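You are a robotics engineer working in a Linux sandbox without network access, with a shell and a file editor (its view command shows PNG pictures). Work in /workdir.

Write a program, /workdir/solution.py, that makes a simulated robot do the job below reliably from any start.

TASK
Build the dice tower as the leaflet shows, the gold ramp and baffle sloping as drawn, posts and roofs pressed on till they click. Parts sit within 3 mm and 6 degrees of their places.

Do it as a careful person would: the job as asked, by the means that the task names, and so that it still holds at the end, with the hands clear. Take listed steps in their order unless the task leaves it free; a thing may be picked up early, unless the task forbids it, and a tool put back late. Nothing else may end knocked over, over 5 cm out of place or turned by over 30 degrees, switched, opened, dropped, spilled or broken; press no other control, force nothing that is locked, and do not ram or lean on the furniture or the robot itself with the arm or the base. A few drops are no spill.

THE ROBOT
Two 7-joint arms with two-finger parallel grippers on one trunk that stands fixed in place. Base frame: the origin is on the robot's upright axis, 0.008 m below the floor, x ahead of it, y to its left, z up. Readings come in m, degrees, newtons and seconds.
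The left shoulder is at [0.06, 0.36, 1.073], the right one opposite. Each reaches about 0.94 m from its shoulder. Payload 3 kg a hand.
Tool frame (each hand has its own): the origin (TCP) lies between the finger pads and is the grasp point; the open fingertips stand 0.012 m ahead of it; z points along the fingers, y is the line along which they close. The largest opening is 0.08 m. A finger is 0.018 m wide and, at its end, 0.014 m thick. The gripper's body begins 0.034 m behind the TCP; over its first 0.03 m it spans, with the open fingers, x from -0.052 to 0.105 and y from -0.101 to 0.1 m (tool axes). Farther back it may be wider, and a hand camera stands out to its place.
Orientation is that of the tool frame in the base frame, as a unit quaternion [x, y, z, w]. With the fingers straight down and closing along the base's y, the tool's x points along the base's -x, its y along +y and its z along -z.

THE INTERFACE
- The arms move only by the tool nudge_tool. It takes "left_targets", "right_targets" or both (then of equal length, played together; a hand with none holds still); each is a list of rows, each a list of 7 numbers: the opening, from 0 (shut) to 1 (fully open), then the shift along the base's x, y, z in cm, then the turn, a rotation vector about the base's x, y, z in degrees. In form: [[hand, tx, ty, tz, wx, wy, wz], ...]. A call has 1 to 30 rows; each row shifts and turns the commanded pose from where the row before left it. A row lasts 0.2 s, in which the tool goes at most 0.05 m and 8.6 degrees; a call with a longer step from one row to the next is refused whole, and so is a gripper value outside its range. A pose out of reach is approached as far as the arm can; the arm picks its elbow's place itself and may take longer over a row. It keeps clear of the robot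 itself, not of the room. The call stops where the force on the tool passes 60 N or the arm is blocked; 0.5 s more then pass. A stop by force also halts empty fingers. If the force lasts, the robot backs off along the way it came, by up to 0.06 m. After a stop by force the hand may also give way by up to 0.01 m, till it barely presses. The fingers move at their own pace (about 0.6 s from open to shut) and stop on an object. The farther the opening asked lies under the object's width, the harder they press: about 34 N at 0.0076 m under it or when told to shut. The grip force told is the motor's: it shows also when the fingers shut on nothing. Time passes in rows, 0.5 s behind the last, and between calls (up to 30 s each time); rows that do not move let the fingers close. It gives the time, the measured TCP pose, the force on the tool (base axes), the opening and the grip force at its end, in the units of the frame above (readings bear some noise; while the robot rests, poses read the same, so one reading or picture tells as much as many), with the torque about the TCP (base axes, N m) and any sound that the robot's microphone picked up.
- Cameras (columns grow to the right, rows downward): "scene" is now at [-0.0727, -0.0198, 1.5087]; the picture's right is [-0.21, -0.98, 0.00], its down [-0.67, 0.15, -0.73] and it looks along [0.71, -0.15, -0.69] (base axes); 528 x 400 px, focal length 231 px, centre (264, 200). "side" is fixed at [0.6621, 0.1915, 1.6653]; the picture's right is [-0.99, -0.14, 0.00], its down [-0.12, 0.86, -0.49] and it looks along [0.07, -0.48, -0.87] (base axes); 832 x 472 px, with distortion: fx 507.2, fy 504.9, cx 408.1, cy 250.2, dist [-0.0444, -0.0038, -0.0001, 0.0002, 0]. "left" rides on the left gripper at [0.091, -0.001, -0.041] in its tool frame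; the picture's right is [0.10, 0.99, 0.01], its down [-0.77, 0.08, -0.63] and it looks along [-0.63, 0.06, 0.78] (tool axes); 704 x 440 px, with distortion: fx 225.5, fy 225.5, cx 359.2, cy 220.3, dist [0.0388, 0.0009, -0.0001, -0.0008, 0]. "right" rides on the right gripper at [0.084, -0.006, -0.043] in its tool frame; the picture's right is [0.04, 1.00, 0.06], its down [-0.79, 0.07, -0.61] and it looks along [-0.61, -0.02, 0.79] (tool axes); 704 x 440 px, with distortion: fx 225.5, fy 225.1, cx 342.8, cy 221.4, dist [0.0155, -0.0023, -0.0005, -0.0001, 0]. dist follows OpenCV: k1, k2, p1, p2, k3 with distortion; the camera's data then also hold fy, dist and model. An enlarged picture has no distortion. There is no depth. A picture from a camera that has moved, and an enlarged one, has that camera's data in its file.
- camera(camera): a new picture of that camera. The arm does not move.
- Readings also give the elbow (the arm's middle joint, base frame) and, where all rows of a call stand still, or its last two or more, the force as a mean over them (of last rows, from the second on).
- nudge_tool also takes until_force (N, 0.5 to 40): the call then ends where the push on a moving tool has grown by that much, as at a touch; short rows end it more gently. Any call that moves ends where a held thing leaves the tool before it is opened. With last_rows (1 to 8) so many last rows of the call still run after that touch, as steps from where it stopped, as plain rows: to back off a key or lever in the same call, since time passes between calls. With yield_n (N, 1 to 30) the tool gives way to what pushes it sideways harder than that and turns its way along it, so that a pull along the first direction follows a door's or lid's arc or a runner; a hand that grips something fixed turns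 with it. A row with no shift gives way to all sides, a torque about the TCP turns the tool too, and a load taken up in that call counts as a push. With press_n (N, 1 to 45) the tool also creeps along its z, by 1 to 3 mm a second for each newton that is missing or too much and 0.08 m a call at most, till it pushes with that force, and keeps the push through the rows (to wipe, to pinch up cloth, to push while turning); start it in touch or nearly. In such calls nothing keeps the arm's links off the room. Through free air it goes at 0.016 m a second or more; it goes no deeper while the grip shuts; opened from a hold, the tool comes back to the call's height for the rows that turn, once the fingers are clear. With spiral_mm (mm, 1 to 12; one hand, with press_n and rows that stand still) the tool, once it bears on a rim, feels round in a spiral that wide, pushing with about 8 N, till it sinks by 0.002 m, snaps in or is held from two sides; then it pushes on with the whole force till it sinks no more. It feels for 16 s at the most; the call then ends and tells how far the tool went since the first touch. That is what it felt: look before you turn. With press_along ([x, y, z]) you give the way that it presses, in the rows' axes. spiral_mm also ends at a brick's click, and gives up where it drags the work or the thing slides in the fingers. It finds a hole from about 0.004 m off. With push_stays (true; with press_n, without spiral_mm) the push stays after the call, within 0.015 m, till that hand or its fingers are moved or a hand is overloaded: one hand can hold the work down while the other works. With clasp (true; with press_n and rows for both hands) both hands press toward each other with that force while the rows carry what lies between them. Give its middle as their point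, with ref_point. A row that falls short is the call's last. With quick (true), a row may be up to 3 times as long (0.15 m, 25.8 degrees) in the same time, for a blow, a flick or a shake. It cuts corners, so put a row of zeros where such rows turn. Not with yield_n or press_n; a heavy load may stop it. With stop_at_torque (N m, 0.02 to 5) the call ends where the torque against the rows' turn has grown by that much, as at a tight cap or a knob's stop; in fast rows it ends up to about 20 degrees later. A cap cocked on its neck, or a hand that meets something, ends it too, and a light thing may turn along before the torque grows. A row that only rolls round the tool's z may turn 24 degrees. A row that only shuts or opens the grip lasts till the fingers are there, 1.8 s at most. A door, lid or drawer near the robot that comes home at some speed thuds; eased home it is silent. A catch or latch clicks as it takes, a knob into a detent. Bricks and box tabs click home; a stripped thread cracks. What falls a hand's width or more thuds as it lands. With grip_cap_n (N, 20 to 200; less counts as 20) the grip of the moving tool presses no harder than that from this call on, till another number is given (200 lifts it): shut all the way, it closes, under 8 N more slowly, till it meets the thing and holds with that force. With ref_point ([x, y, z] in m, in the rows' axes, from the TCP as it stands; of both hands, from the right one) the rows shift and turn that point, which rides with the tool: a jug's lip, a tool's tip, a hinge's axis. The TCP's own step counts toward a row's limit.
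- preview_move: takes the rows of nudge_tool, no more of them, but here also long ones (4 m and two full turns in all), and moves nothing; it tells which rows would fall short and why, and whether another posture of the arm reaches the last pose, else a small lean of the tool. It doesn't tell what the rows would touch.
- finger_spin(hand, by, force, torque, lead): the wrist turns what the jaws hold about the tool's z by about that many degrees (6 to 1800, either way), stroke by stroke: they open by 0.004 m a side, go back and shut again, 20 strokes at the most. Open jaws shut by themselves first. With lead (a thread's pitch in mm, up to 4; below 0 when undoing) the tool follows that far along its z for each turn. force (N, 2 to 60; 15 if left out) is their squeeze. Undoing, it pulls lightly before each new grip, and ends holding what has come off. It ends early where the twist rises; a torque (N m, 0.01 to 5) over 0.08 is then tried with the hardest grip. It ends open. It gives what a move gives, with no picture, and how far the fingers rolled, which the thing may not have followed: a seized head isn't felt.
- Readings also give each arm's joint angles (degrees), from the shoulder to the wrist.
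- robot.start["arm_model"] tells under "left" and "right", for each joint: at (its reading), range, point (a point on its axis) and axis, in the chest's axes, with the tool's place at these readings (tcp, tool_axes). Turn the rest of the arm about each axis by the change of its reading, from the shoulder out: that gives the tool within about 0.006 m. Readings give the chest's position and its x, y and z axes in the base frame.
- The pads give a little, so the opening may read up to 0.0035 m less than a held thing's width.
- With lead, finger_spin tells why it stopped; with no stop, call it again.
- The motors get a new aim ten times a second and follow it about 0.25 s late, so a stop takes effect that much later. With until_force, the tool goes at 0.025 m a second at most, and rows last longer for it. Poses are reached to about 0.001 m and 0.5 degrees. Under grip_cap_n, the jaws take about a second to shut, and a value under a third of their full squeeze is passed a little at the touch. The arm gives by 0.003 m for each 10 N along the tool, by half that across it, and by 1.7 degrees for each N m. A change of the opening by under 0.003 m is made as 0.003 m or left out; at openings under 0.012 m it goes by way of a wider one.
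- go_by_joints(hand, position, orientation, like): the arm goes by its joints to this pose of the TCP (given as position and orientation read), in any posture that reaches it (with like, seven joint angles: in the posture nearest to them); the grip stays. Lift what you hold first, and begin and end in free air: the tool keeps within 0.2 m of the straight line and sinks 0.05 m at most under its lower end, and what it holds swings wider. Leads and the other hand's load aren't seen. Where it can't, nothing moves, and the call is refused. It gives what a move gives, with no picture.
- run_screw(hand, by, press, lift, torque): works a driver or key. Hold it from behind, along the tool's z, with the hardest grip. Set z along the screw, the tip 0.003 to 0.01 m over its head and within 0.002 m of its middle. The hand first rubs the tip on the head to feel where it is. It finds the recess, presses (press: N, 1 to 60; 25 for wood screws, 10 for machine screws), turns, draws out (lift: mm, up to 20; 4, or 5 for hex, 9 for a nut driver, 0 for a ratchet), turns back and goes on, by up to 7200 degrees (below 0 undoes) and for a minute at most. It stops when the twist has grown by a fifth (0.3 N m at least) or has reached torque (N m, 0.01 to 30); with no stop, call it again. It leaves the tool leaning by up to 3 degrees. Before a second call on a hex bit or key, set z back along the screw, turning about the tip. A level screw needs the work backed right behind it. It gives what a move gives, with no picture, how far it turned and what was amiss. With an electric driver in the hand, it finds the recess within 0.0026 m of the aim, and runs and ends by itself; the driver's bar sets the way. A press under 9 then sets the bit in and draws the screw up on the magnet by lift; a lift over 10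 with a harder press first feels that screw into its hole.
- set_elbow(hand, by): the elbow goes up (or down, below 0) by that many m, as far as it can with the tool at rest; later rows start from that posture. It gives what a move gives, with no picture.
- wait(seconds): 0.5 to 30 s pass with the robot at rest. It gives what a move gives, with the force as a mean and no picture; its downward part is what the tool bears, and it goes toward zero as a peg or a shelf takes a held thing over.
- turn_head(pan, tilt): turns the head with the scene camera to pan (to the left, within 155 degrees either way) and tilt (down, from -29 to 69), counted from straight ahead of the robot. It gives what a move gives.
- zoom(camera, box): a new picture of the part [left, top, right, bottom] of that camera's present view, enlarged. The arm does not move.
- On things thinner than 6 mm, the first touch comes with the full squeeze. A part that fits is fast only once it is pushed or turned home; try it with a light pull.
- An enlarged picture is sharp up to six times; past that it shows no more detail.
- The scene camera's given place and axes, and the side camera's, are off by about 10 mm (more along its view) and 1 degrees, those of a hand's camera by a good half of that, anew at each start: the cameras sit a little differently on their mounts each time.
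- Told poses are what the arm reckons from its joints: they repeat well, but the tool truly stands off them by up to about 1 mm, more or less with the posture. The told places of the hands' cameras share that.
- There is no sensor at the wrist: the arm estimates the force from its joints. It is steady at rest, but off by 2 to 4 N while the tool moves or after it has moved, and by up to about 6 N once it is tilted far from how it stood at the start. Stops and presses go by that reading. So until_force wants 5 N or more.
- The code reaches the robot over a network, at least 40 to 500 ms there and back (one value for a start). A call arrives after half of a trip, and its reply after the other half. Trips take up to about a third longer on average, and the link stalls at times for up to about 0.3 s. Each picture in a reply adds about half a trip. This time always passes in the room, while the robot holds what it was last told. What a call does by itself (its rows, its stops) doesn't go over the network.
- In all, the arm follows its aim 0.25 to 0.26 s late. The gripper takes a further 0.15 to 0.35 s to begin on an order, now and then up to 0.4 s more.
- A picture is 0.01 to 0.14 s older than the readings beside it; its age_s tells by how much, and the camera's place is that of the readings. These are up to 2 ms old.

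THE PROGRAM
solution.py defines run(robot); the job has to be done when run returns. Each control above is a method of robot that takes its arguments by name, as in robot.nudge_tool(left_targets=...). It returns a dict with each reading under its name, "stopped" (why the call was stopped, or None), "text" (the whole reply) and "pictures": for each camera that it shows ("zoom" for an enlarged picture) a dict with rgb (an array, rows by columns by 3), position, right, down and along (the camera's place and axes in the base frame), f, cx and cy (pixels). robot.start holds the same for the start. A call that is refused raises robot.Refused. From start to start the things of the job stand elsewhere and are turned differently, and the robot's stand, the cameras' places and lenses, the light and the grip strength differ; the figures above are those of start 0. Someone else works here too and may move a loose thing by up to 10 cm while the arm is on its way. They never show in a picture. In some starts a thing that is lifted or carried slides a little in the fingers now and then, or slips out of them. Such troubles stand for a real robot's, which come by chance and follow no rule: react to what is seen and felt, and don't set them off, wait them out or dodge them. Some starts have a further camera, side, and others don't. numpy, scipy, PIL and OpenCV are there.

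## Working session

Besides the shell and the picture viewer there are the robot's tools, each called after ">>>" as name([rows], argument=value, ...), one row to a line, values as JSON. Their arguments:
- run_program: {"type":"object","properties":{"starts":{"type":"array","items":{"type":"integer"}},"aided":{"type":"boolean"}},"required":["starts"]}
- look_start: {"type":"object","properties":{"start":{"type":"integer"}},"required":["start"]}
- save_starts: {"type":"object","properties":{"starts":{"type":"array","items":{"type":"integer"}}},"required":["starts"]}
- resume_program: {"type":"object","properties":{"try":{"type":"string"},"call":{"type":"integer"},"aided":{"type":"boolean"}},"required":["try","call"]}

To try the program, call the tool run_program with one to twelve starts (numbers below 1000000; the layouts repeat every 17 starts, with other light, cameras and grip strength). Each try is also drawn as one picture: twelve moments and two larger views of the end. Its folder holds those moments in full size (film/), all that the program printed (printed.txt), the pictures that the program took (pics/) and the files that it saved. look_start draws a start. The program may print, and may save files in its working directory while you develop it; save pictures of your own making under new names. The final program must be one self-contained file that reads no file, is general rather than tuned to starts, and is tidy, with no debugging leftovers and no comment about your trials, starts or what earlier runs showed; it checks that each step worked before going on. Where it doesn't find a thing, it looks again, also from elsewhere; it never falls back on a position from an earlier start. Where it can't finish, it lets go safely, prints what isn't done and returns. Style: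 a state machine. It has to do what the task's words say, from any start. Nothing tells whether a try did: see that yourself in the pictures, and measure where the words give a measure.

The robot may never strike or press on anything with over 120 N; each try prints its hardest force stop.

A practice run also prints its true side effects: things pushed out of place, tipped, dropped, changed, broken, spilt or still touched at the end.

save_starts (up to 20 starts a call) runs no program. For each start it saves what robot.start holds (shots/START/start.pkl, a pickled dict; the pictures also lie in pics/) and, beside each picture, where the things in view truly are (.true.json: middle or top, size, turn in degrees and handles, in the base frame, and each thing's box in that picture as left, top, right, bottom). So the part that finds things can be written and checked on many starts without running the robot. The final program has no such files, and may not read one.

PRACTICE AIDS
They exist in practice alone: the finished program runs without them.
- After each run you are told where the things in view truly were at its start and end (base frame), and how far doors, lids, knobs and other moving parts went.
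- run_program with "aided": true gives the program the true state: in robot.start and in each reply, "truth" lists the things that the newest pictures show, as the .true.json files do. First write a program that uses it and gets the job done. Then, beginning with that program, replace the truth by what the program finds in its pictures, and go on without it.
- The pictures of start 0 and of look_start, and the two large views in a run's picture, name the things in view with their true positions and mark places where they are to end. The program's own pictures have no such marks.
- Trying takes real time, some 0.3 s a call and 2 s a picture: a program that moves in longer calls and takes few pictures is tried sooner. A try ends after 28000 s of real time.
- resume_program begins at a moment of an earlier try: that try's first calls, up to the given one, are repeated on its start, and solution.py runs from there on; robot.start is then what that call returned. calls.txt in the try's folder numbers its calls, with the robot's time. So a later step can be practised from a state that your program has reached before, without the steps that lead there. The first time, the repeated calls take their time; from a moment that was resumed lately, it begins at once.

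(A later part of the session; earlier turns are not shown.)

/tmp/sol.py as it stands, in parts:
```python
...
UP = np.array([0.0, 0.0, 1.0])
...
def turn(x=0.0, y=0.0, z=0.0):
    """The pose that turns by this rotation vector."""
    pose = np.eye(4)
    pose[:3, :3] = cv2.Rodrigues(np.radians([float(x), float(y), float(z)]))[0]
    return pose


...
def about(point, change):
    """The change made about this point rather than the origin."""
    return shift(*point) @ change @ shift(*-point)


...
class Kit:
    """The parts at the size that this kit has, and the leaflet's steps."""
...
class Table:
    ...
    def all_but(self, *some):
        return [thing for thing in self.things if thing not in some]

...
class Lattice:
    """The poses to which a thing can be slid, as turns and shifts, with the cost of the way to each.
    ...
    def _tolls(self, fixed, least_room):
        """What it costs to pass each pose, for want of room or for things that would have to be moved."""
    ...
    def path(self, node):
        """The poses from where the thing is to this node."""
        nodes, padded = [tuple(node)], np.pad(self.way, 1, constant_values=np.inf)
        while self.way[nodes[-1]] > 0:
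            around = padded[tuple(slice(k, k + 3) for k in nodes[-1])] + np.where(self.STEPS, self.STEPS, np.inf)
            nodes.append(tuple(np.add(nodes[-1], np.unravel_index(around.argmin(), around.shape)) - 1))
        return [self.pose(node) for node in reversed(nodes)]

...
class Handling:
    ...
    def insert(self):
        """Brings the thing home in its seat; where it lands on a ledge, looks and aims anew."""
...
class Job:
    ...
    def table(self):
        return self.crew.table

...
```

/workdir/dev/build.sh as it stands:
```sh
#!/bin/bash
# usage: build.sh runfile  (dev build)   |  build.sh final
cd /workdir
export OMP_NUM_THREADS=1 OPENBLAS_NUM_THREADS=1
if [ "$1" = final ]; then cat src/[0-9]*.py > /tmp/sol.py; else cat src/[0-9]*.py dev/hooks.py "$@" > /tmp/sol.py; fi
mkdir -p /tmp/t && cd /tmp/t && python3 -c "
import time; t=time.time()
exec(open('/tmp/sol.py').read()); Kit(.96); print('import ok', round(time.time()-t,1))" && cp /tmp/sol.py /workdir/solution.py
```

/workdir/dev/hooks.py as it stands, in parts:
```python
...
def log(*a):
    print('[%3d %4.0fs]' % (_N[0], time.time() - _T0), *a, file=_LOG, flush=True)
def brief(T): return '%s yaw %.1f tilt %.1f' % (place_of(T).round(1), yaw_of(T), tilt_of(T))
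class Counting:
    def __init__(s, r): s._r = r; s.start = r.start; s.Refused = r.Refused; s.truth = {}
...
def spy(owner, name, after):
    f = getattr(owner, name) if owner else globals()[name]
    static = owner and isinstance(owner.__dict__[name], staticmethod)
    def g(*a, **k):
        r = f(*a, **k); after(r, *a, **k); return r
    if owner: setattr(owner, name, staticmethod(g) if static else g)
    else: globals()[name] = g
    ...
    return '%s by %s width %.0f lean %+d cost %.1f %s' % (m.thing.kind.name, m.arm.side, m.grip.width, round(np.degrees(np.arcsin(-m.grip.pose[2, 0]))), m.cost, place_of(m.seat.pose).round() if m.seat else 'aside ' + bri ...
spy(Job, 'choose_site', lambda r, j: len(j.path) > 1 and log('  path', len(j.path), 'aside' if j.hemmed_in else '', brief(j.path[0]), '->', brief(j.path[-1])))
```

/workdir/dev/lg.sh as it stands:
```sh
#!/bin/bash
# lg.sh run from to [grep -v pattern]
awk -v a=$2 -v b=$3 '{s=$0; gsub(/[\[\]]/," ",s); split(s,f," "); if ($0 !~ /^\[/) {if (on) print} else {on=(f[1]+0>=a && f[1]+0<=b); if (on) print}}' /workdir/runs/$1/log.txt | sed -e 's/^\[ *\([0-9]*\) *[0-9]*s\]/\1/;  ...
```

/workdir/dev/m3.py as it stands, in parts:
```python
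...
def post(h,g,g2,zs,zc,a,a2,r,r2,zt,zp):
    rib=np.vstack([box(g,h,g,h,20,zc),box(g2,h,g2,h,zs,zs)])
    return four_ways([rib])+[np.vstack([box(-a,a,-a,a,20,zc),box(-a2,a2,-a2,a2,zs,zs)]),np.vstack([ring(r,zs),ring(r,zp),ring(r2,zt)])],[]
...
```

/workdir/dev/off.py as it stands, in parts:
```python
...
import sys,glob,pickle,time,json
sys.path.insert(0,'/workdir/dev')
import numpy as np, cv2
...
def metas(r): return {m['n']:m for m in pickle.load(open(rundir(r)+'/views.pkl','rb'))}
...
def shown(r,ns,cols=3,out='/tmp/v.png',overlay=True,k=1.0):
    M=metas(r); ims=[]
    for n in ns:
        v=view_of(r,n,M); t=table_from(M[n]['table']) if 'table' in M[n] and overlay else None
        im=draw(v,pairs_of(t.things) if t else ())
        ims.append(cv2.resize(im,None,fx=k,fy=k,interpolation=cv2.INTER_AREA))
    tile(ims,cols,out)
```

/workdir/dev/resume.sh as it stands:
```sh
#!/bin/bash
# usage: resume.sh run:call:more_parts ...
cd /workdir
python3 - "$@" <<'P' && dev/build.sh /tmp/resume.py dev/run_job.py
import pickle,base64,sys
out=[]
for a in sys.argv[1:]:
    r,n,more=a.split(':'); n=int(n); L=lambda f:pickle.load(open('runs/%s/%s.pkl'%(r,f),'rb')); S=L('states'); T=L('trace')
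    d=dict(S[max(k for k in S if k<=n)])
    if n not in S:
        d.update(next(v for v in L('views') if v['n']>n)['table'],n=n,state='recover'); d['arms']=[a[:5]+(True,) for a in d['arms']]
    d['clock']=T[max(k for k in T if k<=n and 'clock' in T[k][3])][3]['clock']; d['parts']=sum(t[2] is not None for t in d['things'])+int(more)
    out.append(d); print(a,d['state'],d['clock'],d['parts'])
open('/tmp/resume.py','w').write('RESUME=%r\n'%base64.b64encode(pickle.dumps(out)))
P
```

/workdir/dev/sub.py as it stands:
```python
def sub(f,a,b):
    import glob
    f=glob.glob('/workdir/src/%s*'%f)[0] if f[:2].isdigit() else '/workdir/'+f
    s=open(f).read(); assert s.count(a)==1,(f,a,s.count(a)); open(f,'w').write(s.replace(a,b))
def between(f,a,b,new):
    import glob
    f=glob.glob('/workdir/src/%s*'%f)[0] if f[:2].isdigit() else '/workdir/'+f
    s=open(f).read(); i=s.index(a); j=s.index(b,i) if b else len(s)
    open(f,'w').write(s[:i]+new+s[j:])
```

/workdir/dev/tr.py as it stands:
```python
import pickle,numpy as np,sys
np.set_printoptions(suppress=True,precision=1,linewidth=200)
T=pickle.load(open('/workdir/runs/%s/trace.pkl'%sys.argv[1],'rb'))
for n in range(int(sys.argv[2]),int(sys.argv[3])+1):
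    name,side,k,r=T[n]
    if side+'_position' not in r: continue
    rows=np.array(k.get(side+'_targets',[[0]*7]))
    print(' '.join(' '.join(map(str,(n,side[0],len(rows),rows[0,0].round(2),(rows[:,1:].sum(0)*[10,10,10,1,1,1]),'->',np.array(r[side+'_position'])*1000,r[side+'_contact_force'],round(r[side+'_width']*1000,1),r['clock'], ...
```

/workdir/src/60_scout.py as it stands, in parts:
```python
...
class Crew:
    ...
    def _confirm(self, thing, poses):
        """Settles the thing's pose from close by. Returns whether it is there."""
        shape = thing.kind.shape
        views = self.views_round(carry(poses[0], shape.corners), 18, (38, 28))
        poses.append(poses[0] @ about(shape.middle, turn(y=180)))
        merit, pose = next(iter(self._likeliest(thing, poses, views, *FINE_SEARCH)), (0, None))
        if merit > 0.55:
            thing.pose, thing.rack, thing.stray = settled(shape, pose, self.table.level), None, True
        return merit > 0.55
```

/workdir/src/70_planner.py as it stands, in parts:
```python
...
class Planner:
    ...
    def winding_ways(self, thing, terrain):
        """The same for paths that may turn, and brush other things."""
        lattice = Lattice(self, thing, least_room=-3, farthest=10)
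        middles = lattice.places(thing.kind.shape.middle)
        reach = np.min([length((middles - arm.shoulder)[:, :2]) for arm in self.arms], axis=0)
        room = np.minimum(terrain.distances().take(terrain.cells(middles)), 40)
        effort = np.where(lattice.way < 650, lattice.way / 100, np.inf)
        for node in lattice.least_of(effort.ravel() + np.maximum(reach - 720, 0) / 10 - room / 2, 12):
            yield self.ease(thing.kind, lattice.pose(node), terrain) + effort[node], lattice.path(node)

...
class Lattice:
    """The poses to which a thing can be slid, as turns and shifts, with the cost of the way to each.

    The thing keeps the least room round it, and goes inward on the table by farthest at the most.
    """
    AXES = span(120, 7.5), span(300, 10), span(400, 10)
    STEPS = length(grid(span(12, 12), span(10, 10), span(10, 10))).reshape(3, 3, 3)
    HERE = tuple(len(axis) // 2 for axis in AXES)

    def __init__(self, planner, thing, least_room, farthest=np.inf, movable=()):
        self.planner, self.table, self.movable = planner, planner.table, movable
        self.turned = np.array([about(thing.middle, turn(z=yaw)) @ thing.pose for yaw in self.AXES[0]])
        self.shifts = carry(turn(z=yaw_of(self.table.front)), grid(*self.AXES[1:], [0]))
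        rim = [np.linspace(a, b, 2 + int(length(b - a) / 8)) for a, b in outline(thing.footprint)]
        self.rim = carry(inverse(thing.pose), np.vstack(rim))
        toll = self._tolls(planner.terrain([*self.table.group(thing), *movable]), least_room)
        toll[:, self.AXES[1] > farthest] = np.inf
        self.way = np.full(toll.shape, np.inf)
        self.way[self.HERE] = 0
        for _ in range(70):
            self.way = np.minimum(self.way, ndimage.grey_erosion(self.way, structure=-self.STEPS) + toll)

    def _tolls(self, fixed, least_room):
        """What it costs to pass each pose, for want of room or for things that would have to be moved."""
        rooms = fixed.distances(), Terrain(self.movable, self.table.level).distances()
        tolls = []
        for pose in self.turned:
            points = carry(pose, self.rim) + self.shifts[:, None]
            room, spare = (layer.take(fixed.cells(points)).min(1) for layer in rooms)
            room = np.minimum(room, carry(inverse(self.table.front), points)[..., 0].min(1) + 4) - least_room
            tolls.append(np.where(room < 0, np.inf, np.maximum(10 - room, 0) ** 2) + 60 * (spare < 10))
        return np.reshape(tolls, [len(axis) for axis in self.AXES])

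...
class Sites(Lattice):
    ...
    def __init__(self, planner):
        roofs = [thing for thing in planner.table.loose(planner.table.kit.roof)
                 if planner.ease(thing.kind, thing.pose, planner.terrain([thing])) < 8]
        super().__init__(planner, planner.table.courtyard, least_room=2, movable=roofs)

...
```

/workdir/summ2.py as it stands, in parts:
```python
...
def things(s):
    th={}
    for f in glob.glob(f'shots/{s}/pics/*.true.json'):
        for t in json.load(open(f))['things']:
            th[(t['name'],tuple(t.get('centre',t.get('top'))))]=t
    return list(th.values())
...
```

```bash
cd /workdir && ls runs | tail -5 && dev/lg.sh 025_start13 0 999 "sight (roof|crown|ramp)|likeliest|steered|until|uf" | head -70
```

```text
023_start9
024_start1
024_start11
024_start12
025_start13
243 DRAG post by left width 0 lean -9 cost 10.2 aside [674.1 50.2 755.1] yaw 99.1 tilt 90.0
246 sight post [-1.08 -0.2 0.64 -0.] 0.8 [0.78] T [-13. 0.6 0.3] yaw -0.1 tilt 90/90.0
248 sight post [0.14 -0.2 -0.44 0.] 0.86 [0.88] T [-12.5 0.5 0.5] yaw 0.1 tilt 90/90.0
250 ! row 5
254 SHORT [-0.5 3.6 -6.2]
255 RECOVER 
260 sight courtyard [-0.15 -6.81 -0.06 8.47] 0.32 [0.81] T [0.4 0.9 1.9] yaw 0.5 tilt 0/0.0
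261 sight courtyard [0.11 -0.06 0.02 0.03] 0.86 [0.87] T [0.3 0.8 1.9] yaw 0.5 tilt 0/0.0
286 SEEK post [614. 40. 756.] [592.5 97.7 755.1] yaw -129.3 tilt 90.0 T [0.2 0.5 0.1] yaw -0.3 tilt 90/90.0
300 UNSEEN baffle [0. 0. 0. -0.] 0.04 [0.32] T [-4.9 -31.4 0.6] yaw -14.2 tilt 0/0.0
302 UNSEEN baffle [0. 0. 0. -0.] 0.02 [0.35] T [-4.9 -31.4 0.6] yaw -14.2 tilt 0/0.0
304 UNSEEN baffle [0. 0. 0. -0.] 0.03 [0.3] T [-4.9 -31.4 0.6] yaw -14.2 tilt 0/0.0
329 SEEK baffle [607. 110. 761.] [611.7 141.9 746.7] yaw -13.2 tilt 0.0 T [-0.3 0.9 0.8] yaw -0.2 tilt 0/0.0
329 G 
329 TAKE post by right width 17 lean -85 cost 25.2 aside [756.5 -121.3 755.1] yaw 180.0 tilt 90.0 shallow
333 sight post [0.23 0.02 -0.14 -0.] 0.92 [0.92] T [-0. 0.4 0.1] yaw -0.3 tilt 90/90.0
335 sight post [0.14 0.02 0.15 0.] 0.86 [0.86] T [-0. 0.2 0.1] yaw -0.3 tilt 90/90.0
337 ! row 9
339 grasped width 16.1/16.9 [-0.89 -0. -0.66 0. 0.14 0.] [2.8 0.2 2.9]
340 SET_DOWN 
342 in hand [-0.82 0.19 -0.71 0.04 0.16 0.] [0.92, 0.92, 0.93] w 16.1 T [0.6 -0.1 0.6] yaw 33.1 tilt 90/89.7
345 ! row 11
348 RECOVER 
352 sight courtyard [-0.06 0.3 -0.05 0.03] 0.8 [0.8] T [0.6 0.9 1.9] yaw 0.5 tilt 0/0.0
353 sight courtyard [0.11 0.05 -0.02 -0.02] 0.85 [0.86] T [0.7 0.8 1.8] yaw 0.5 tilt 0/0.0
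378 SEEK post [756. -182. 755.] [757.6 -121.2 755.1] yaw 179.7 tilt 90.0 T [0.4 0.4 0.1] yaw -0.3 tilt 90/90.0
392 sight baffle [0.71 -1.07 -0.1 -0.2] 0.95 [0.96] T [0.1 -0.3 0.7] yaw -0.4 tilt 0/0.0
392 G 
392 TAKE post by right width 17 lean +45 cost 11.2 [36. -36. -9.] shallow
395 sight post [-0.27 -0.07 0.27 0.] 0.96 [0.96] T [0.6 0.2 0.2] yaw -0.3 tilt 90/90.0
397 sight post [0.23 -0.02 0.3 0.] 0.96 [0.96] T [0.3 -0.1 0.2] yaw -0.3 tilt 90/90.0
399 ! row 9
401 grasped width 16.7/16.9 [0.63 -0. -0.18 -0. -0.18 0.] [0.7 -1.3 2.1]
405 in hand [0.13 0.18 -0.52 0.02 -0.31 -0.] [0.89, 0.85, 0.89] w 16.7 T [0.7 -1.1 0.8] yaw 0.3 tilt 0/0.3
406 sight courtyard [1.14 -0.24 -0.24 -0.04] 0.88 [0.88] T [0.6 -0.4 1.6] yaw 0.5 tilt 0/0.0
409 aim: hand [0.48 0.01 -0.19 0.05 -0.23 -0.] tower [0.09 0.38 -0.49 0.01 -0.1 0.05] [0.91, 0.83, 0.9, 0.86] T [0.1 -0.4 0.7] yaw 0.3 tilt 0/0.3
415 ! row 8
416 ! row 5
417 ! heard: snap | row 6
420 G 
```

```bash
cd /workdir && python3 - <<'E'
import sys; sys.path.insert(0,'/workdir/dev')
from sub import *
sub('70','''        """The same for paths that may turn, and brush other things."""
        lattice = Lattice(self, thing, least_room=-3, farthest=10)
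''','''        """The same for paths that may turn, and brush the racks."""
        loose = [other for other in self.table.all_but(thing) if other.kind.grips and not other.rack]
        lattice = Lattice(self, thing, least_room=-3, movable=loose, moving_toll=np.inf, farthest=10)
''')
sub('70',"def __init__(self, planner, thing, least_room, farthest=np.inf, movable=()):","def __init__(self, planner, thing, least_room, movable, moving_toll, farthest=np.inf):")
sub('70',"*movable]), least_room)","*movable]), least_room, moving_toll)")
sub('70',"def _tolls(self, fixed, least_room):","def _tolls(self, fixed, least_room, moving_toll):")
sub('70',"+ 60 * (spare < 10))","+ np.where(spare < 10, moving_toll, 0))")
sub('70',"least_room=2, movable=roofs)","least_room=2, movable=roofs, moving_toll=60)")
sub('70',"The thing keeps the least room round it, and goes inward on the table by farthest at the most.","The thing keeps the least room to what is fixed, and goes inward on the table by farthest at the most.")
sub('60',"        poses.append(poses[0] @ about(shape.middle, turn(y=180)))\n","        poses += [poses[0] @ about(pivot, turn(y=180)) for pivot in (shape.middle, shape.points.mean(0))]\n")
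sub('dev/hooks.py',"spy(Job, 'choose_site'","spy(Sites, 'in_the_way', lambda r, s, p: len(p) > 1 and log('  path', len(p), brief(p[0]), '->', brief(p[-1])))\n#")
from off import *
k=Kit(1.0); print(k.post.shape.points.mean(0),k.post.shape.points[~k.post.shape.smooth].mean(0),k.post.shape.middle)
E
```

```text
[ 0.    0.   73.08] [ 0.    0.   63.83] [-0.  -0.  64.5]
```

```bash
cd /workdir && python3 - <<'E'
import sys; sys.path.insert(0,'/workdir/dev')
from sub import *
sub('60',"about(pivot, turn(y=180)) for pivot in (shape.middle, shape.points.mean(0))]","about(shape.middle - lower * UP, turn(y=180)) for lower in (0, 7)]")
sub('60','''"""Settles the thing's pose from close by. Returns whether it is there."""''','''"""Settles the thing's pose from close by, trying it end for end too. Returns whether it is there."""''')
E
dev/resume.sh 023_start13:243:1 023_start12:338:2 023_start6:468:2 023_start9:727:1
```

```text
023_start13:243:1 plan 643.2 5
023_start12:338:2 plan 971.1 6
023_start6:468:2 plan 1244.2 6
023_start9:727:1 recover 2089.1 11
import ok 2.8
```

>>> resume_program(try="023_start12", call=338, aided=true)

```text
start 12: the program ran to its end; ended at 1849 s after 282 calls; force stops 1, the hardest at 60 N; side effects: none; picture: runs/026_start12/film.png
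truly, at the start (base frame, m): tower courtyard middle [0.828, -0.161, 0.749], turned -83.0 degrees; dice ramp middle [0.911, 0.165, 0.75], turned -76.0 degrees; gate wall middle [0.791, -0.403, 0.762], turned -91.0 degrees; window wall middle [0.708, -0.401, 0.762], turned -91.0 degrees; plain wall middle [0.833, -0.404, 0.762], turned 89.0 degrees; window wall middle [0.75, -0.402, 0.762], turned -91.0 degrees; plain wall middle [0.761, 0.068, 0.762], turned -91.0 degrees; window wall middle [0.844, 0.066, 0.762], turned -91.0 degrees; plain wall middle [0.72, 0.069, 0.762], turned -91.0 degrees; window wall middle [0.803, 0.067, 0.762], turned 89.0 degrees; dice baffle middle [0.72, 0.211, 0.749], turned -129.0 degrees; battlement crown middle [0.63, -0.521, 0.744], turned -96.0 degrees; grooved post middle [0.717, -0.031, 0.799], turned -91.0 degrees; grooved post middle [0.759, -0.032, 0.799], turned -91.0 degrees; grooved post middle [0.8, -0.033, 0.799], turned -91.0 degrees; grooved post middle [0.842, -0.034, 0.799], turned -91.0 degrees
truly, at the end (base frame, m): tower courtyard middle [0.712, -0.203, 0.749], turned -99.0 degrees; dice ramp middle [0.753, -0.21, 0.761], turned -99.0 degrees; gate wall middle [0.791, -0.403, 0.762], turned -91.0 degrees; window wall middle [0.708, -0.401, 0.762], turned -91.0 degrees; plain wall middle [0.833, -0.404, 0.762], turned 89.0 degrees; window wall middle [0.75, -0.402, 0.762], turned -91.0 degrees; plain wall middle [0.646, -0.433, 0.739], turned -35.0 degrees; window wall middle [0.609, -0.41, 0.737], turned -150.0 degrees; plain wall middle [0.72, 0.069, 0.762], turned -91.0 degrees; window wall middle [0.729, -0.497, 0.758], turned 0.0 degrees; dice baffle middle [0.72, 0.211, 0.749], turned -129.0 degrees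; battlement crown middle [0.63, -0.522, 0.744], turned -96.0 degrees; grooved post middle [0.783, -0.251, 0.801], turned 81.0 degrees; grooved post middle [0.713, -0.239, 0.801], turned 81.0 degrees; grooved post middle [0.724, -0.169, 0.801], turned 81.0 degrees; grooved post middle [0.919, -0.008, 0.743], turned 149.0 degrees
The tower is not finished: the hands find no way to fit the post. Not fitted: post, gate wall, plain wall, plain wall, plain wall, baffle, window wall, window wall, window wall, window wall, crown, roof, roof, roof, roof.
troubles 5 parts 4 calls 620 secs 1609
```

```bash
cd /workdir && dev/lg.sh $(ls runs | tail -1) 0 999 "sight (roof|crown|ramp|baffle|court)|likeliest|steered|until|uf|! row" | head -70
```

```text
338 CHOOSE_SITE 
338 path 13 [619.5 -122.7 749.] yaw -90.8 tilt 0.0 -> [758.1 -209.6 749.] yaw -8.3 tilt 0.0
338 SLIDE 
346 grasped width 5.9/5.7 [-0.03 0. 0.31 0. 0.19 0.] [1.1 -0.9 0.8]
348 ! stopped in row 30 (left hand): the force on the tool passed its limit at 60 N (the readings are from after the stop); the commanded pose is now the measured one
352 TROUBLE the courtyard does not slide all the way
352 RECOVER 
368 sight post [-0.54 -0.13 0.23 -0.] 0.89 [0.89] T [0.5 -1.8 -0.4] yaw -0.6 tilt 90/90.0
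373 CHOOSE_SITE 
373 path 6 [693.8 -184.6 749.4] yaw -46.9 tilt 0.0 -> [754.9 -212.2 749.4] yaw -9.4 tilt 0.0
373 SLIDE 
383 grasped width 5.9/5.7 [-0.25 0. -0.21 0. 0.11 0.] [-2.1 0.5 -0.5]
389 TAKE window wall by right width 62 lean -45 cost 58.0 aside [598.8 -393.7 734.] yaw 120.0 tilt 0.0 shallow
392 sight window wall [0.26 0.98 -0.04 -0.05] 0.79 [0.73] T [0.7 -1.2 -0.6] yaw -0.6 tilt 0/0.0
394 sight window wall [0.35 -0.22 0.09 -0.04] 0.74 [0.75] T [0.4 -1. -0.5] yaw -0.6 tilt 0/0.0
398 grasped width 61.6/62.4 [-1.42 0. -0.69 0. 0.33 0.] [2.5 -0.5 8.2]
399 SET_DOWN 
401 in hand [-1.19 -0.06 -0.49 0.11 0.52 0.] [0.9, 0.85, 0.98] w 61.6 T [0.5 -0.2 -0.6] yaw -0.0 tilt 0/0.3
407 TAKE plain wall by right width 62 lean +15 cost 44.8 aside [640.9 -425.2 734.] yaw -90.0 tilt 0.0
409 sight plain wall [-0.02 0.26 -0.13 0.1] 0.63 [0.63] T [1.2 -0.9 -0.6] yaw -0.5 tilt 5/0.0
411 sight plain wall [-0.49 0.05 0.05 0.1] 0.55 [0.58] T [1.7 -1. -0.6] yaw -0.4 tilt 5/0.0
419 grasped width 62.0/62.4 [-0.16 0. -0.66 -0. 0.06 0.] [-1.2 2.2 1.]
420 SET_DOWN 
422 in hand [4.67 -0.02 -2.67 0. -6.8 0.] [0.59, 0.56, 0.83] w 62.0 T [0.1 -1.4 0.4] yaw -0.6 tilt 5/7.0
429 TAKE window wall by right width 62 lean -25 cost 48.3 aside [728.5 -498.2 734.] yaw 90.0 tilt 0.0
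431 sight window wall [0.11 -0.05 -0.07 -0.12] 0.83 [0.83] T [0.2 -1. -0.7] yaw -0.5 tilt 0/0.0
433 sight window wall [0.3 0.02 0.19 0.11] 0.76 [0.81] T [-0.1 -1. -0.5] yaw -0.4 tilt 0/0.0
436 grasped width 62.0/62.4 [-0.48 0. 0.09 0. 0.18 0.] [-1.5 -0.1 1.1]
437 SET_DOWN 
439 in hand [-0.52 -0.06 -0.1 0.04 -0.29 0.] [0.81, 0.6, 0.81] w 62.0 T [-0. -0.7 -0.1] yaw -0.2 tilt 0/0.2
445 TAKE post by right width 31 lean +51 cost 15.8 aside [823.3 -558.9 750.2] yaw 108.7 tilt 92.7 ROUGH
447 sight post [0.58 -0. 0.01 0.] 0.94 [0.93] T [0.7 -1.3 -0.3] yaw -0.5 tilt 90/90.0
449 sight post [-0.05 -0.14 0.29 0.] 0.78 [0.78] T [0.4 -1.2 -0.2] yaw -0.5 tilt 90/90.0
455 grasp TROUBLE the fingers do not hold the post shares [0.78 0.73 0.72]
455 TROUBLE the fingers do not hold the post
455 RECOVER 
487 SEEK post [878. -6. 743.] [971.6 -41.9 742.5] yaw 58.4 tilt 90.0 T [0.7 -1.9 -0.5] yaw -0.6 tilt 90/90.0
500 UNSEEN window wall [0. -0. 0. 0.] 0.11 [0.26] T [-10.2 16.3 20.7] yaw 0.0 tilt 90/0.0
502 UNSEEN window wall [0. -0. 0. 0.] 0.2 [0.23] T [-10.2 16.3 20.7] yaw 0.0 tilt 90/0.0
504 UNSEEN window wall [0. -0. 0. 0.] 0.19 [0.21] T [-10.2 16.3 20.7] yaw 0.0 tilt 90/0.0
530 SEEK window wall [599. -394. 758.] [597. -390.6 736.] yaw 155.3 tilt 90.0 T [-0.3 -1.2 -1.] yaw 35.3 tilt 90/90.0
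533 sight window wall [-0.06 1.25 -0.03 -0.39] 0.51 [0.53] T [-1.8 -1.3 -0.4] yaw -0.4 tilt 1/0.0
535 UNSEEN plain wall [0. 0. 0. 0.] 0.15 [0.27] T [-5.1 7.8 18.7] yaw 35.0 tilt 92/0.0
537 UNSEEN plain wall [0. 0. 0. 0.] 0.17 [0.2] T [-5.1 7.8 18.7] yaw 35.0 tilt 92/0.0
539 UNSEEN plain wall [0. 0. 0. 0.] 0.14 [0.24] T [-5.1 7.8 18.7] yaw 35.0 tilt 92/0.0
565 SEEK plain wall [641. -425. 758.] [659.3 -414.7 736.] yaw 118.4 tilt 90.0 T [-0.5 -0.9 -3.] yaw -26.6 tilt 92/90.0
568 CHOOSE_SITE 
568 TROUBLE the hands find no way to fit the post
568 RECOVER 
582 sight post [-0.27 -0.04 0.09 -0.] 0.91 [0.91] T [0.4 -2.1 -0.4] yaw -0.6 tilt 90/90.0
586 sight window wall [-0.11 -0.04 -0.14 0.] 0.58 [0.58] T [-0.6 -1.2 -0.9] yaw 34.6 tilt 90/90.0
588 sight window wall [0.31 0.73 -0.01 -0.06] 0.55 [0.5] T [-2.5 -1. -0.4] yaw -0.5 tilt 1/0.0
590 sight plain wall [0.14 0.87 -0.3 0.] 0.75 [0.75] T [0.4 -1.1 -3.2] yaw -26.8 tilt 92/90.0
593 CHOOSE_SITE 
593 TROUBLE the hands find no way to fit the post
593 RECOVER 
607 sight post [0.23 0.02 -0.17 -0.] 0.92 [0.92] T [0.7 -2. -0.5] yaw -0.6 tilt 90/90.0
611 sight window wall [-0.13 0.28 0.18 0.] 0.57 [0.57] T [-0.4 -1.2 -0.8] yaw 34.5 tilt 90/90.0
613 sight window wall [0.2 0.46 -0.03 0.35] 0.54 [0.54] T [-3. -0.8 -0.4] yaw -0.1 tilt 1/0.0
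615 sight plain wall [0.15 -0.01 0.05 0.] 0.76 [0.76] T [0.3 -1.1 -3.3] yaw -26.8 tilt 92/90.0
618 CHOOSE_SITE 
618 TROUBLE the hands find no way to fit the post
618 GIVE_UP 
618 FINISH 
```

```bash
cd /workdir && python3 dev/tr.py 026_start12 346 349 j; python3 dev/tr.py 026_start12 402 406;  python3 dev/tr.py 026_start12 423 428; python3 dev/tr.py 026_start12 450 456; python3 - <<'E'
import sys; sys.path.insert(0,'/workdir/dev')
from off import *
M=metas('026_start12')
for n in sorted(M):
    if 401<n<450: print(n,[(np.round(np.array(x['centre'])*1000).tolist(),x['tilt']) for x in M[n]['truth'] if 'wall' in x['name'] and x['centre'][0]<.68],end='; ')
shown('026_start12',[352,422,449],3,'/tmp/v.png',overlay=False,k=0.75)
E
```

```text
346 l 3 0.0 [0. 0. 0. 0. 0. 0.] -> [571.2 -12.1 757.4] [1.1, -0.9, 0.8] 5.9 1005.1 [-13.7, 59.3, 47.2, 108.1, -54.6, 30.4, -27.0]
347 l 2 0.0 [ 0. 0. 4. 0. -0. -0.] -> [572.2 -11.1 758.1] [3.8, -1.3, -6.8] 5.9 1006.2 [-13.9, 59.3, 47.4, 107.9, -54.3, 30.9, -27.5]
348 l 30 0.0 [ 13.4 -128.2 1.9 -0.2 -0.1 44.7] -> [ 584.1 -137.1 763.3] [-2.0, 1.6, -5.5] 5.5 1012.9 [13.2, 58.9, 33.6, 90.7, -52.7, 29.8, 26.5] now the measured one
349 l 3 0.19 [0. 0. 0. 0. 0. 0.] -> [ 584.4 -137.4 763.8] [0.9, 0.5, 0.8] 15.6 1015.8 [13.0, 59.0, 33.8, 90.7, -52.3, 29.9, 26.2]
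402 r 12 0.0 [ 0.3 -0.5 -134.8 -0.2 0.2 0. ] -> [ 591.9 -383.1 796.7] [-1.4, 0.8, 1.7] 61.6 1155.6
403 r 1 0.0 [ 0.8 -0.2 -3.5 0.3 0.1 -0. ] -> [ 592.8 -383.3 793.3] [-1.4, 1.4, -0.1] 61.6 1156.4
404 r 11 0.0 [ 0. 0. -22. 0. 0. 0.] -> [ 593.9 -383.6 778.8] [-0.8, 1.3, 1.7] 61.6 1159.0 long as the tool got
405 r 3 0.89 [0. 0. 0. 0. 0. 0.] -> [ 592.8 -383.5 778.6] [0.2, 1.1, 1.2] 71.4 1160.7
406 r 3 0.89 [ 0. 0. 12. -0. -0. -0.] -> [ 592.8 -383.5 790.6] [-1.8, 2.1, -1.0] 71.4 1162.0
423 r 12 0.0 [ -0.1 4.5 -137.1 -7. 0.1 -0.4] -> [ 641.2 -420.3 794.7] [-1.3, 0.0, 1.9] 62.0 1228.2
424 r 1 0.0 [-0.3 -0.7 -3.1 -0.1 -0.1 -0. ] -> [ 640.7 -421.6 792.2] [-1.1, -0.1, 1.6] 62.0 1229.1
425 r 1 0.0 [ 0.2 0.4 -0.5 -0. -0.1 -0. ] -> [ 640.7 -420.6 791.3] [-0.6, -0.4, 1.5] 62.0 1229.9
426 r 11 0.0 [ 0. 0. -22. -0. 0. 0.] -> [ 641.1 -421.3 781.1] [-2.1, 0.3, 1.4] 62.0 1232.3 long as the tool got
427 r 3 0.89 [0. 0. 0. 0. 0. 0.] -> [ 641.1 -421.3 781. ] [-2.1, 0.5, 1.5] 72.2 1233.9
428 r 3 0.89 [ 0. 0. 12. 0. -0. -0.] -> [ 641. -421.4 792.5] [-2.1, 0.1, -0.3] 72.2 1235.2
450 r 3 0.5 [-0.4 0. -8.3 -0.1 -0.1 0.1] -> [837.6 10.2 769.9] [-2.6, 0.8, 1.5] 40.2 1322.2
451 r 1 0.5 [-0.4 0.6 0.1 -0.1 -0. 0.1] -> [838. 10.7 770.1] [-2.4, 0.3, 1.0] 40.2 1323.1
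452 r 1 0.5 [-0.6 0.2 -0. -0. -0. -0.1] -> [837.3 11.2 770.3] [-1.9, 0.2, 0.5] 40.2 1323.9
453 r 4 0.5 [-0.3 -0.2 -9.9 -0.1 -0.1 -0.2] -> [836.6 11.4 764.4] [-1.8, -1.4, 2.1] 39.8 1325.4 long as the tool got
454 r 1 0.5 [ 0. 0. 0.5 0. -0. -0. ] -> [836.6 11.4 764.4] [-2.4, -1.4, 2.2] 39.8 1326.3
455 r 3 0.0 [0. 0. 0. 0. 0. 0.] -> [836.7 11.2 764.5] [-2.3, -0.2, 1.3] 0.0 1328.0
456 r 3 0.5 [0. 0. 0. 0. 0. 0.] -> [836.7 11.2 764.5] [-2.3, -0.2, 1.2] 40.2 1329.6
409 [([609.0, -410.0, 737.0], 90)]; 411 [([609.0, -410.0, 737.0], 90)]; 422 [([641.0, -426.0, 912.0], 5), ([609.0, -410.0, 737.0], 90)]; 431 [([646.0, -433.0, 739.0], 92), ([609.0, -410.0, 737.0], 90)]; 433 [([646.0, -433.0, 739.0], 92), ([609.0, -410.0, 737.0], 90)]; 439 [([646.0, -433.0, 739.0], 92), ([609.0, -410.0, 737.0], 90)]; 447 [([646.0, -433.0, 739.0], 92), ([609.0, -410.0, 737.0], 90)]; 449 [([646.0, -433.0, 739.0], 92), ([609.0, -410.0, 737.0], 90)]; 
```

View /tmp/v.png

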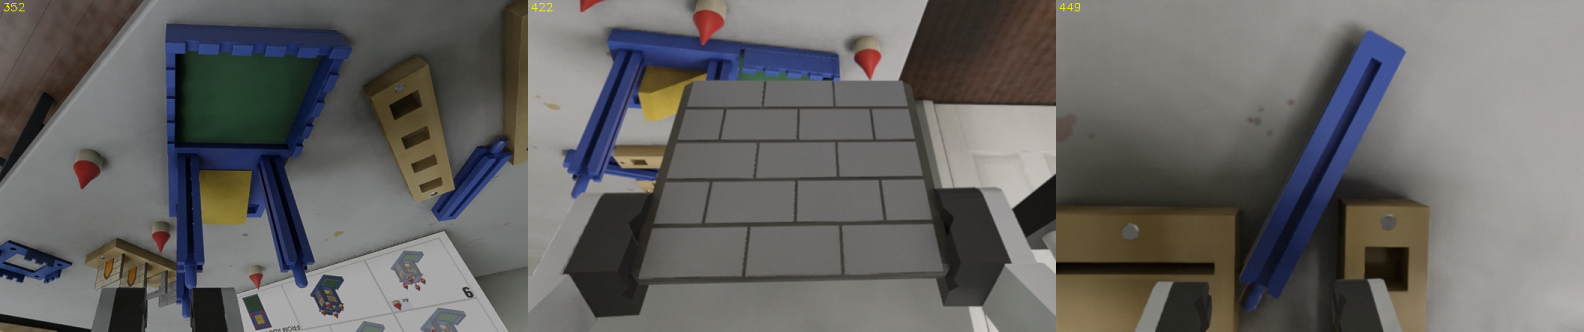

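```bash
cd /workdir && python3 - <<'E'
import pickle,numpy as np,glob
np.set_printoptions(suppress=True,precision=0,linewidth=200)
s=pickle.load(open('shots/0/start.pkl','rb')); print(s['arm_model']['left']['range'])
for r in ('023_start6','023_start9','023_start12','026_start12','019_start8'):
    try: T=pickle.load(open('runs/'+r+'/trace.pkl','rb'))
    except Exception: continue
    for n,(name,side,k,x) in T.items():
        if k.get('until_force') in (16,24) and len(k[side+'_targets'])>5 and 5<x[side+'_width']*1000<7 and x['stopped']:
            print(r,n,side,np.array(x[side+'_position'])*1000,np.array(x[side+'_joint angles']),np.array(x[side+'_elbow'])*1000,x[side+'_grasp_force'],x[side+'_torque'])
E
grep -n "^ *348\b\|^ *10\b" runs/026_start12/calls.txt | cut -c1-400; grep -h -i "force stop\|passed its limit" runs/*/log.txt | wc -l; grep -l "passed its limit" runs/*/log.txt | cut -d/ -f2 | tr '\n' ' '
```

```text
[[-164.0, 164.0], [-99.0, 99.0], [-164.0, 164.0], [6.0, 174.0], [-164.0, 164.0], [-33.0, 179.0], [-209.0, 119.0]]
023_start6 123 right [ 759. -244.  768.] [  -4.   54.   17.   84.  -19.   45. -144.] [ 363. -358. 1195.] 43.3 [-0.05, -0.03, -0.49]
023_start6 162 right [ 608. -195.  770.] [  26.   34.   -8.  120.   12.   26. -114.] [ 287. -263. 1287.] 42.7 [0.3, 0.11, -0.47]
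023_start6 197 right [ 581. -144.  770.] [ 51.  38. -26. 120.  35.  29. -98.] [ 246. -187. 1279.] 42.0 [0.06, 0.17, -0.3]
023_start6 230 left [ 580. -144.  770.] [ 34.  56.  13.  80. -15.  46. -32.] [ 304.  174. 1185.] 43.5 [0.41, 0.12, -0.04]
023_start6 267 left [ 573. -124.  770.] [ 28.  54.  18.  86. -21.  45. -36.] [ 312.  194. 1198.] 42.6 [0.42, 0.2, 0.09]
023_start9 98 right [ 754. -206.  760.] [  -9.   58.   26.   83.  -31.   46. -165.] [ 369. -369. 1179.] 52.9 [0.19, 0.0, -0.07]
023_start9 167 right [562. -24. 761.] [ 47.  40. -12. 113.  16.  29. -73.] [ 254. -180. 1265.] 52.8 [0.75, 0.28, 0.24]
023_start9 200 left [561.  26. 760.] [ 18.  40.  15. 113. -20.  30. -44.] [ 306.  259. 1263.] 52.8 [-0.56, 0.07, -0.3]
023_start12 83 right [570. -51. 758.] [ 17.  40.  13. 114. -18.  28. -46.] [ 306. -265. 1266.] 27.2 [-0.22, -0.09, -0.32]
026_start12 348 left [ 584. -137.  763.] [ 13.  59.  34.  91. -53.  30.  26.] [ 348.  246. 1177.] 26.7 [-0.12, -0.19, 0.29]
019_start8 78 right [554. -18. 754.] [ 27.  40.   7. 114.  -9.  27. -48.] [ 291. -230. 1264.] 65.1 [-0.05, 0.1, -0.21]
10:10 16.0 s nudge_tool
348:348 1012.9 s nudge_tool
3
016_start10 021_start31 026_start12 
```

```bash
cd /workdir && ls && wc -l src/* && cat dev/build.sh && cat dev/resume.sh && ls -d */ | head -50
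```

```text
dev
mont.py
pics
runs
shots
solution.py
src
start0
summ.py
summ2.py
v
   211 src/10_geometry.py
   190 src/20_kit.py
   266 src/30_vision.py
   114 src/35_search.py
   187 src/40_arm.py
   151 src/50_table.py
   465 src/60_scout.py
   432 src/70_planner.py
   240 src/80_handling.py
   144 src/90_job.py
  2400 total
#!/bin/bash
# usage: build.sh runfile  (dev build)   |  build.sh final
cd /workdir
export OMP_NUM_THREADS=1 OPENBLAS_NUM_THREADS=1
if [ "$1" = final ]; then cat src/[0-9]*.py > /tmp/sol.py; else cat src/[0-9]*.py dev/hooks.py "$@" > /tmp/sol.py; fi
mkdir -p /tmp/t && cd /tmp/t && python3 -c "
import time; t=time.time()
exec(open('/tmp/sol.py').read()); Kit(.96); print('import ok', round(time.time()-t,1))" && cp /tmp/sol.py /workdir/solution.py
#!/bin/bash
# usage: resume.sh run:call:more_parts ...
cd /workdir
python3 - "$@" <<'P' && dev/build.sh /tmp/resume.py dev/run_job.py
import pickle,base64,sys
out=[]
for a in sys.argv[1:]:
    r,n,more=a.split(':'); n=int(n); L=lambda f:pickle.load(open('runs/%s/%s.pkl'%(r,f),'rb')); S=L('states'); T=L('trace')
    d=dict(S[max(k for k in S if k<=n)])
    if n not in S:
        d.update(next(v for v in L('views') if v['n']>n)['table'],n=n,state='recover'); d['arms']=[a[:5]+(True,) for a in d['arms']]
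    d['clock']=T[max(k for k in T if k<=n and 'clock' in T[k][3])][3]['clock']; d['parts']=sum(t[2] is not None for t in d['things'])+int(more)
    out.append(d); print(a,d['state'],d['clock'],d['parts'])
open('/tmp/resume.py','w').write('RESUME=%r\n'%base64.b64encode(pickle.dumps(out)))
P
dev/
pics/
runs/
shots/
src/
start0/
v/
```

```bash
cd /workdir && cat src/90_job.py
```

```text
# ------------------------------------------------------- the state machine

MOST_TROUBLES, MOST_MOVES = 16, 60


class Job:
    """Each state is a method that does its work and returns the next state."""

    def __init__(self, robot):
        self.crew = Crew(robot)
        self.failures = Trouble, robot.Refused
        self.path, self.in_the_way, self.hemmed_in, self.troubles = [], [], [], []
        self.handling, self.moves = None, 0

    @property
    def table(self):
        return self.crew.table

    @property
    def planner(self):
        return Planner(self.crew.arms, self.table)

    def run(self):
        state = self.survey
        while state:
            state = self.advance(state)

    def advance(self, state):
        try:
            return state()
        except self.failures as trouble:
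            self.troubles.append((state, str(trouble)))
            lately = [failed for failed, _ in self.troubles[-3:]]
            stuck = state in (self.survey, self.plan, self.recover) and lately == [state] * 3
            if stuck or len(self.troubles) > MOST_TROUBLES:
                return self.give_up
            return self.survey if state == self.survey else self.recover

    def survey(self):
        self.crew.survey()
        return self.choose_site

    def choose_site(self):
        """Plans to slide the courtyard to where the arms can bring every part, or out of their way to a lost one."""
        sites = Sites(self.planner)
        self.path = sites.path_aside(self.hemmed_in) if self.hemmed_in else sites.best_path()
        self.in_the_way = sites.in_the_way(self.path)
        return self.plan

    def plan(self):
        self.handling = None
        if not self.table.open_seats():
            return self.finish
        due = self.table.open_seats()[0].kind
        if self.in_the_way:
            lane = [(point, 80) for pose in self.path for point in carry(pose, grid([-90, -45, 0], [0], [0]))]
            proposals = [self.planner.route(self.in_the_way.pop(), keep_free=lane)]
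        elif len(self.path) > 1:
            return self.slide
        else:
            proposals = self.planner.proposals()
        move = next((move for move in proposals if move.arm), None)
        self.moves += 1
        if move is None and not self.hemmed_in:
            self.hemmed_in = self.table.loose(due)
            return self.choose_site
        if move is None or self.moves > MOST_MOVES:
            raise Trouble(f'the hands find no way to fit the {due.name}')
        self.handling = Handling(self.crew, move)
        return self.drag if move.path else self.take

    def slide(self):
        move = self.planner.tow(self.path)
        if move.arm:
            self.handling = Handling(self.crew, move)
            self.handling.slide()
        self.path = self.path[len(move.path) - 1:] if move.arm else []
        return self.plan

    def drag(self):
        """A part that lies may have rolled or swung, so it is sought anew."""
        thing = self.handling.thing
        self.handling.drag()
        if not thing.stands:
            return self.recover
        self.handling.sight(thing)
        return self.plan

    def take(self):
        self.handling.take()
        return self.fit if self.handling.move.seat else self.set_down

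    def set_down(self):
        """Leaves the part on the table; if it wasn't upright, it has to be seen how it came to rest."""
        self.handling.set_down()
        return self.recover if self.handling.grip.rough or tilt_of(self.handling.goal) > 1 else self.plan

    def fit(self):
        self.handling.insert()
        self.handling.let_go()
        return self.check

    def check(self):
        """A click tells that a part is home; the others are looked at."""
        move = self.handling.move
        self.table.put_in(move.thing, move.seat)
        if not (move.seat.clicks or self.crew.sees_seated(move.arm, move.thing)):
            move.thing.seat = None
            raise Trouble(f'the {move.thing.kind.name} does not show in its seat')
        was_aside, self.hemmed_in = self.hemmed_in, []
        return self.choose_site if was_aside or move.thing.stray else self.plan

    def recover(self):
        """Frees the hand, and finds out anew where everything is."""
        handling = self.handling
        if handling:
            handling.withdraw()
        self.crew.roll_call(handling and handling.thing)
        seat = handling and self.table.seat_under(handling.thing)
        if seat and (handling.arm.clicked or not seat.clicks):
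            self.table.put_in(handling.thing, seat)
        return self.choose_site

    def give_up(self):
        if self.handling:
            with contextlib.suppress(*self.failures):
                self.handling.withdraw()
        state, reason = self.troubles[-1]
        left = ['every part'] if state == self.survey else [
            thing.kind.name for kind in self.table.kit.parts for thing in self.table.loose(kind)]
        print(f'The tower is not finished: {reason}. Not fitted: {", ".join(left)}.')
        return self.finish

    def finish(self):
        for arm in self.crew.arms:
            with contextlib.suppress(*self.failures):
                self.crew.park(arm)
        return None


def run(robot):
    Job(robot).run()
```

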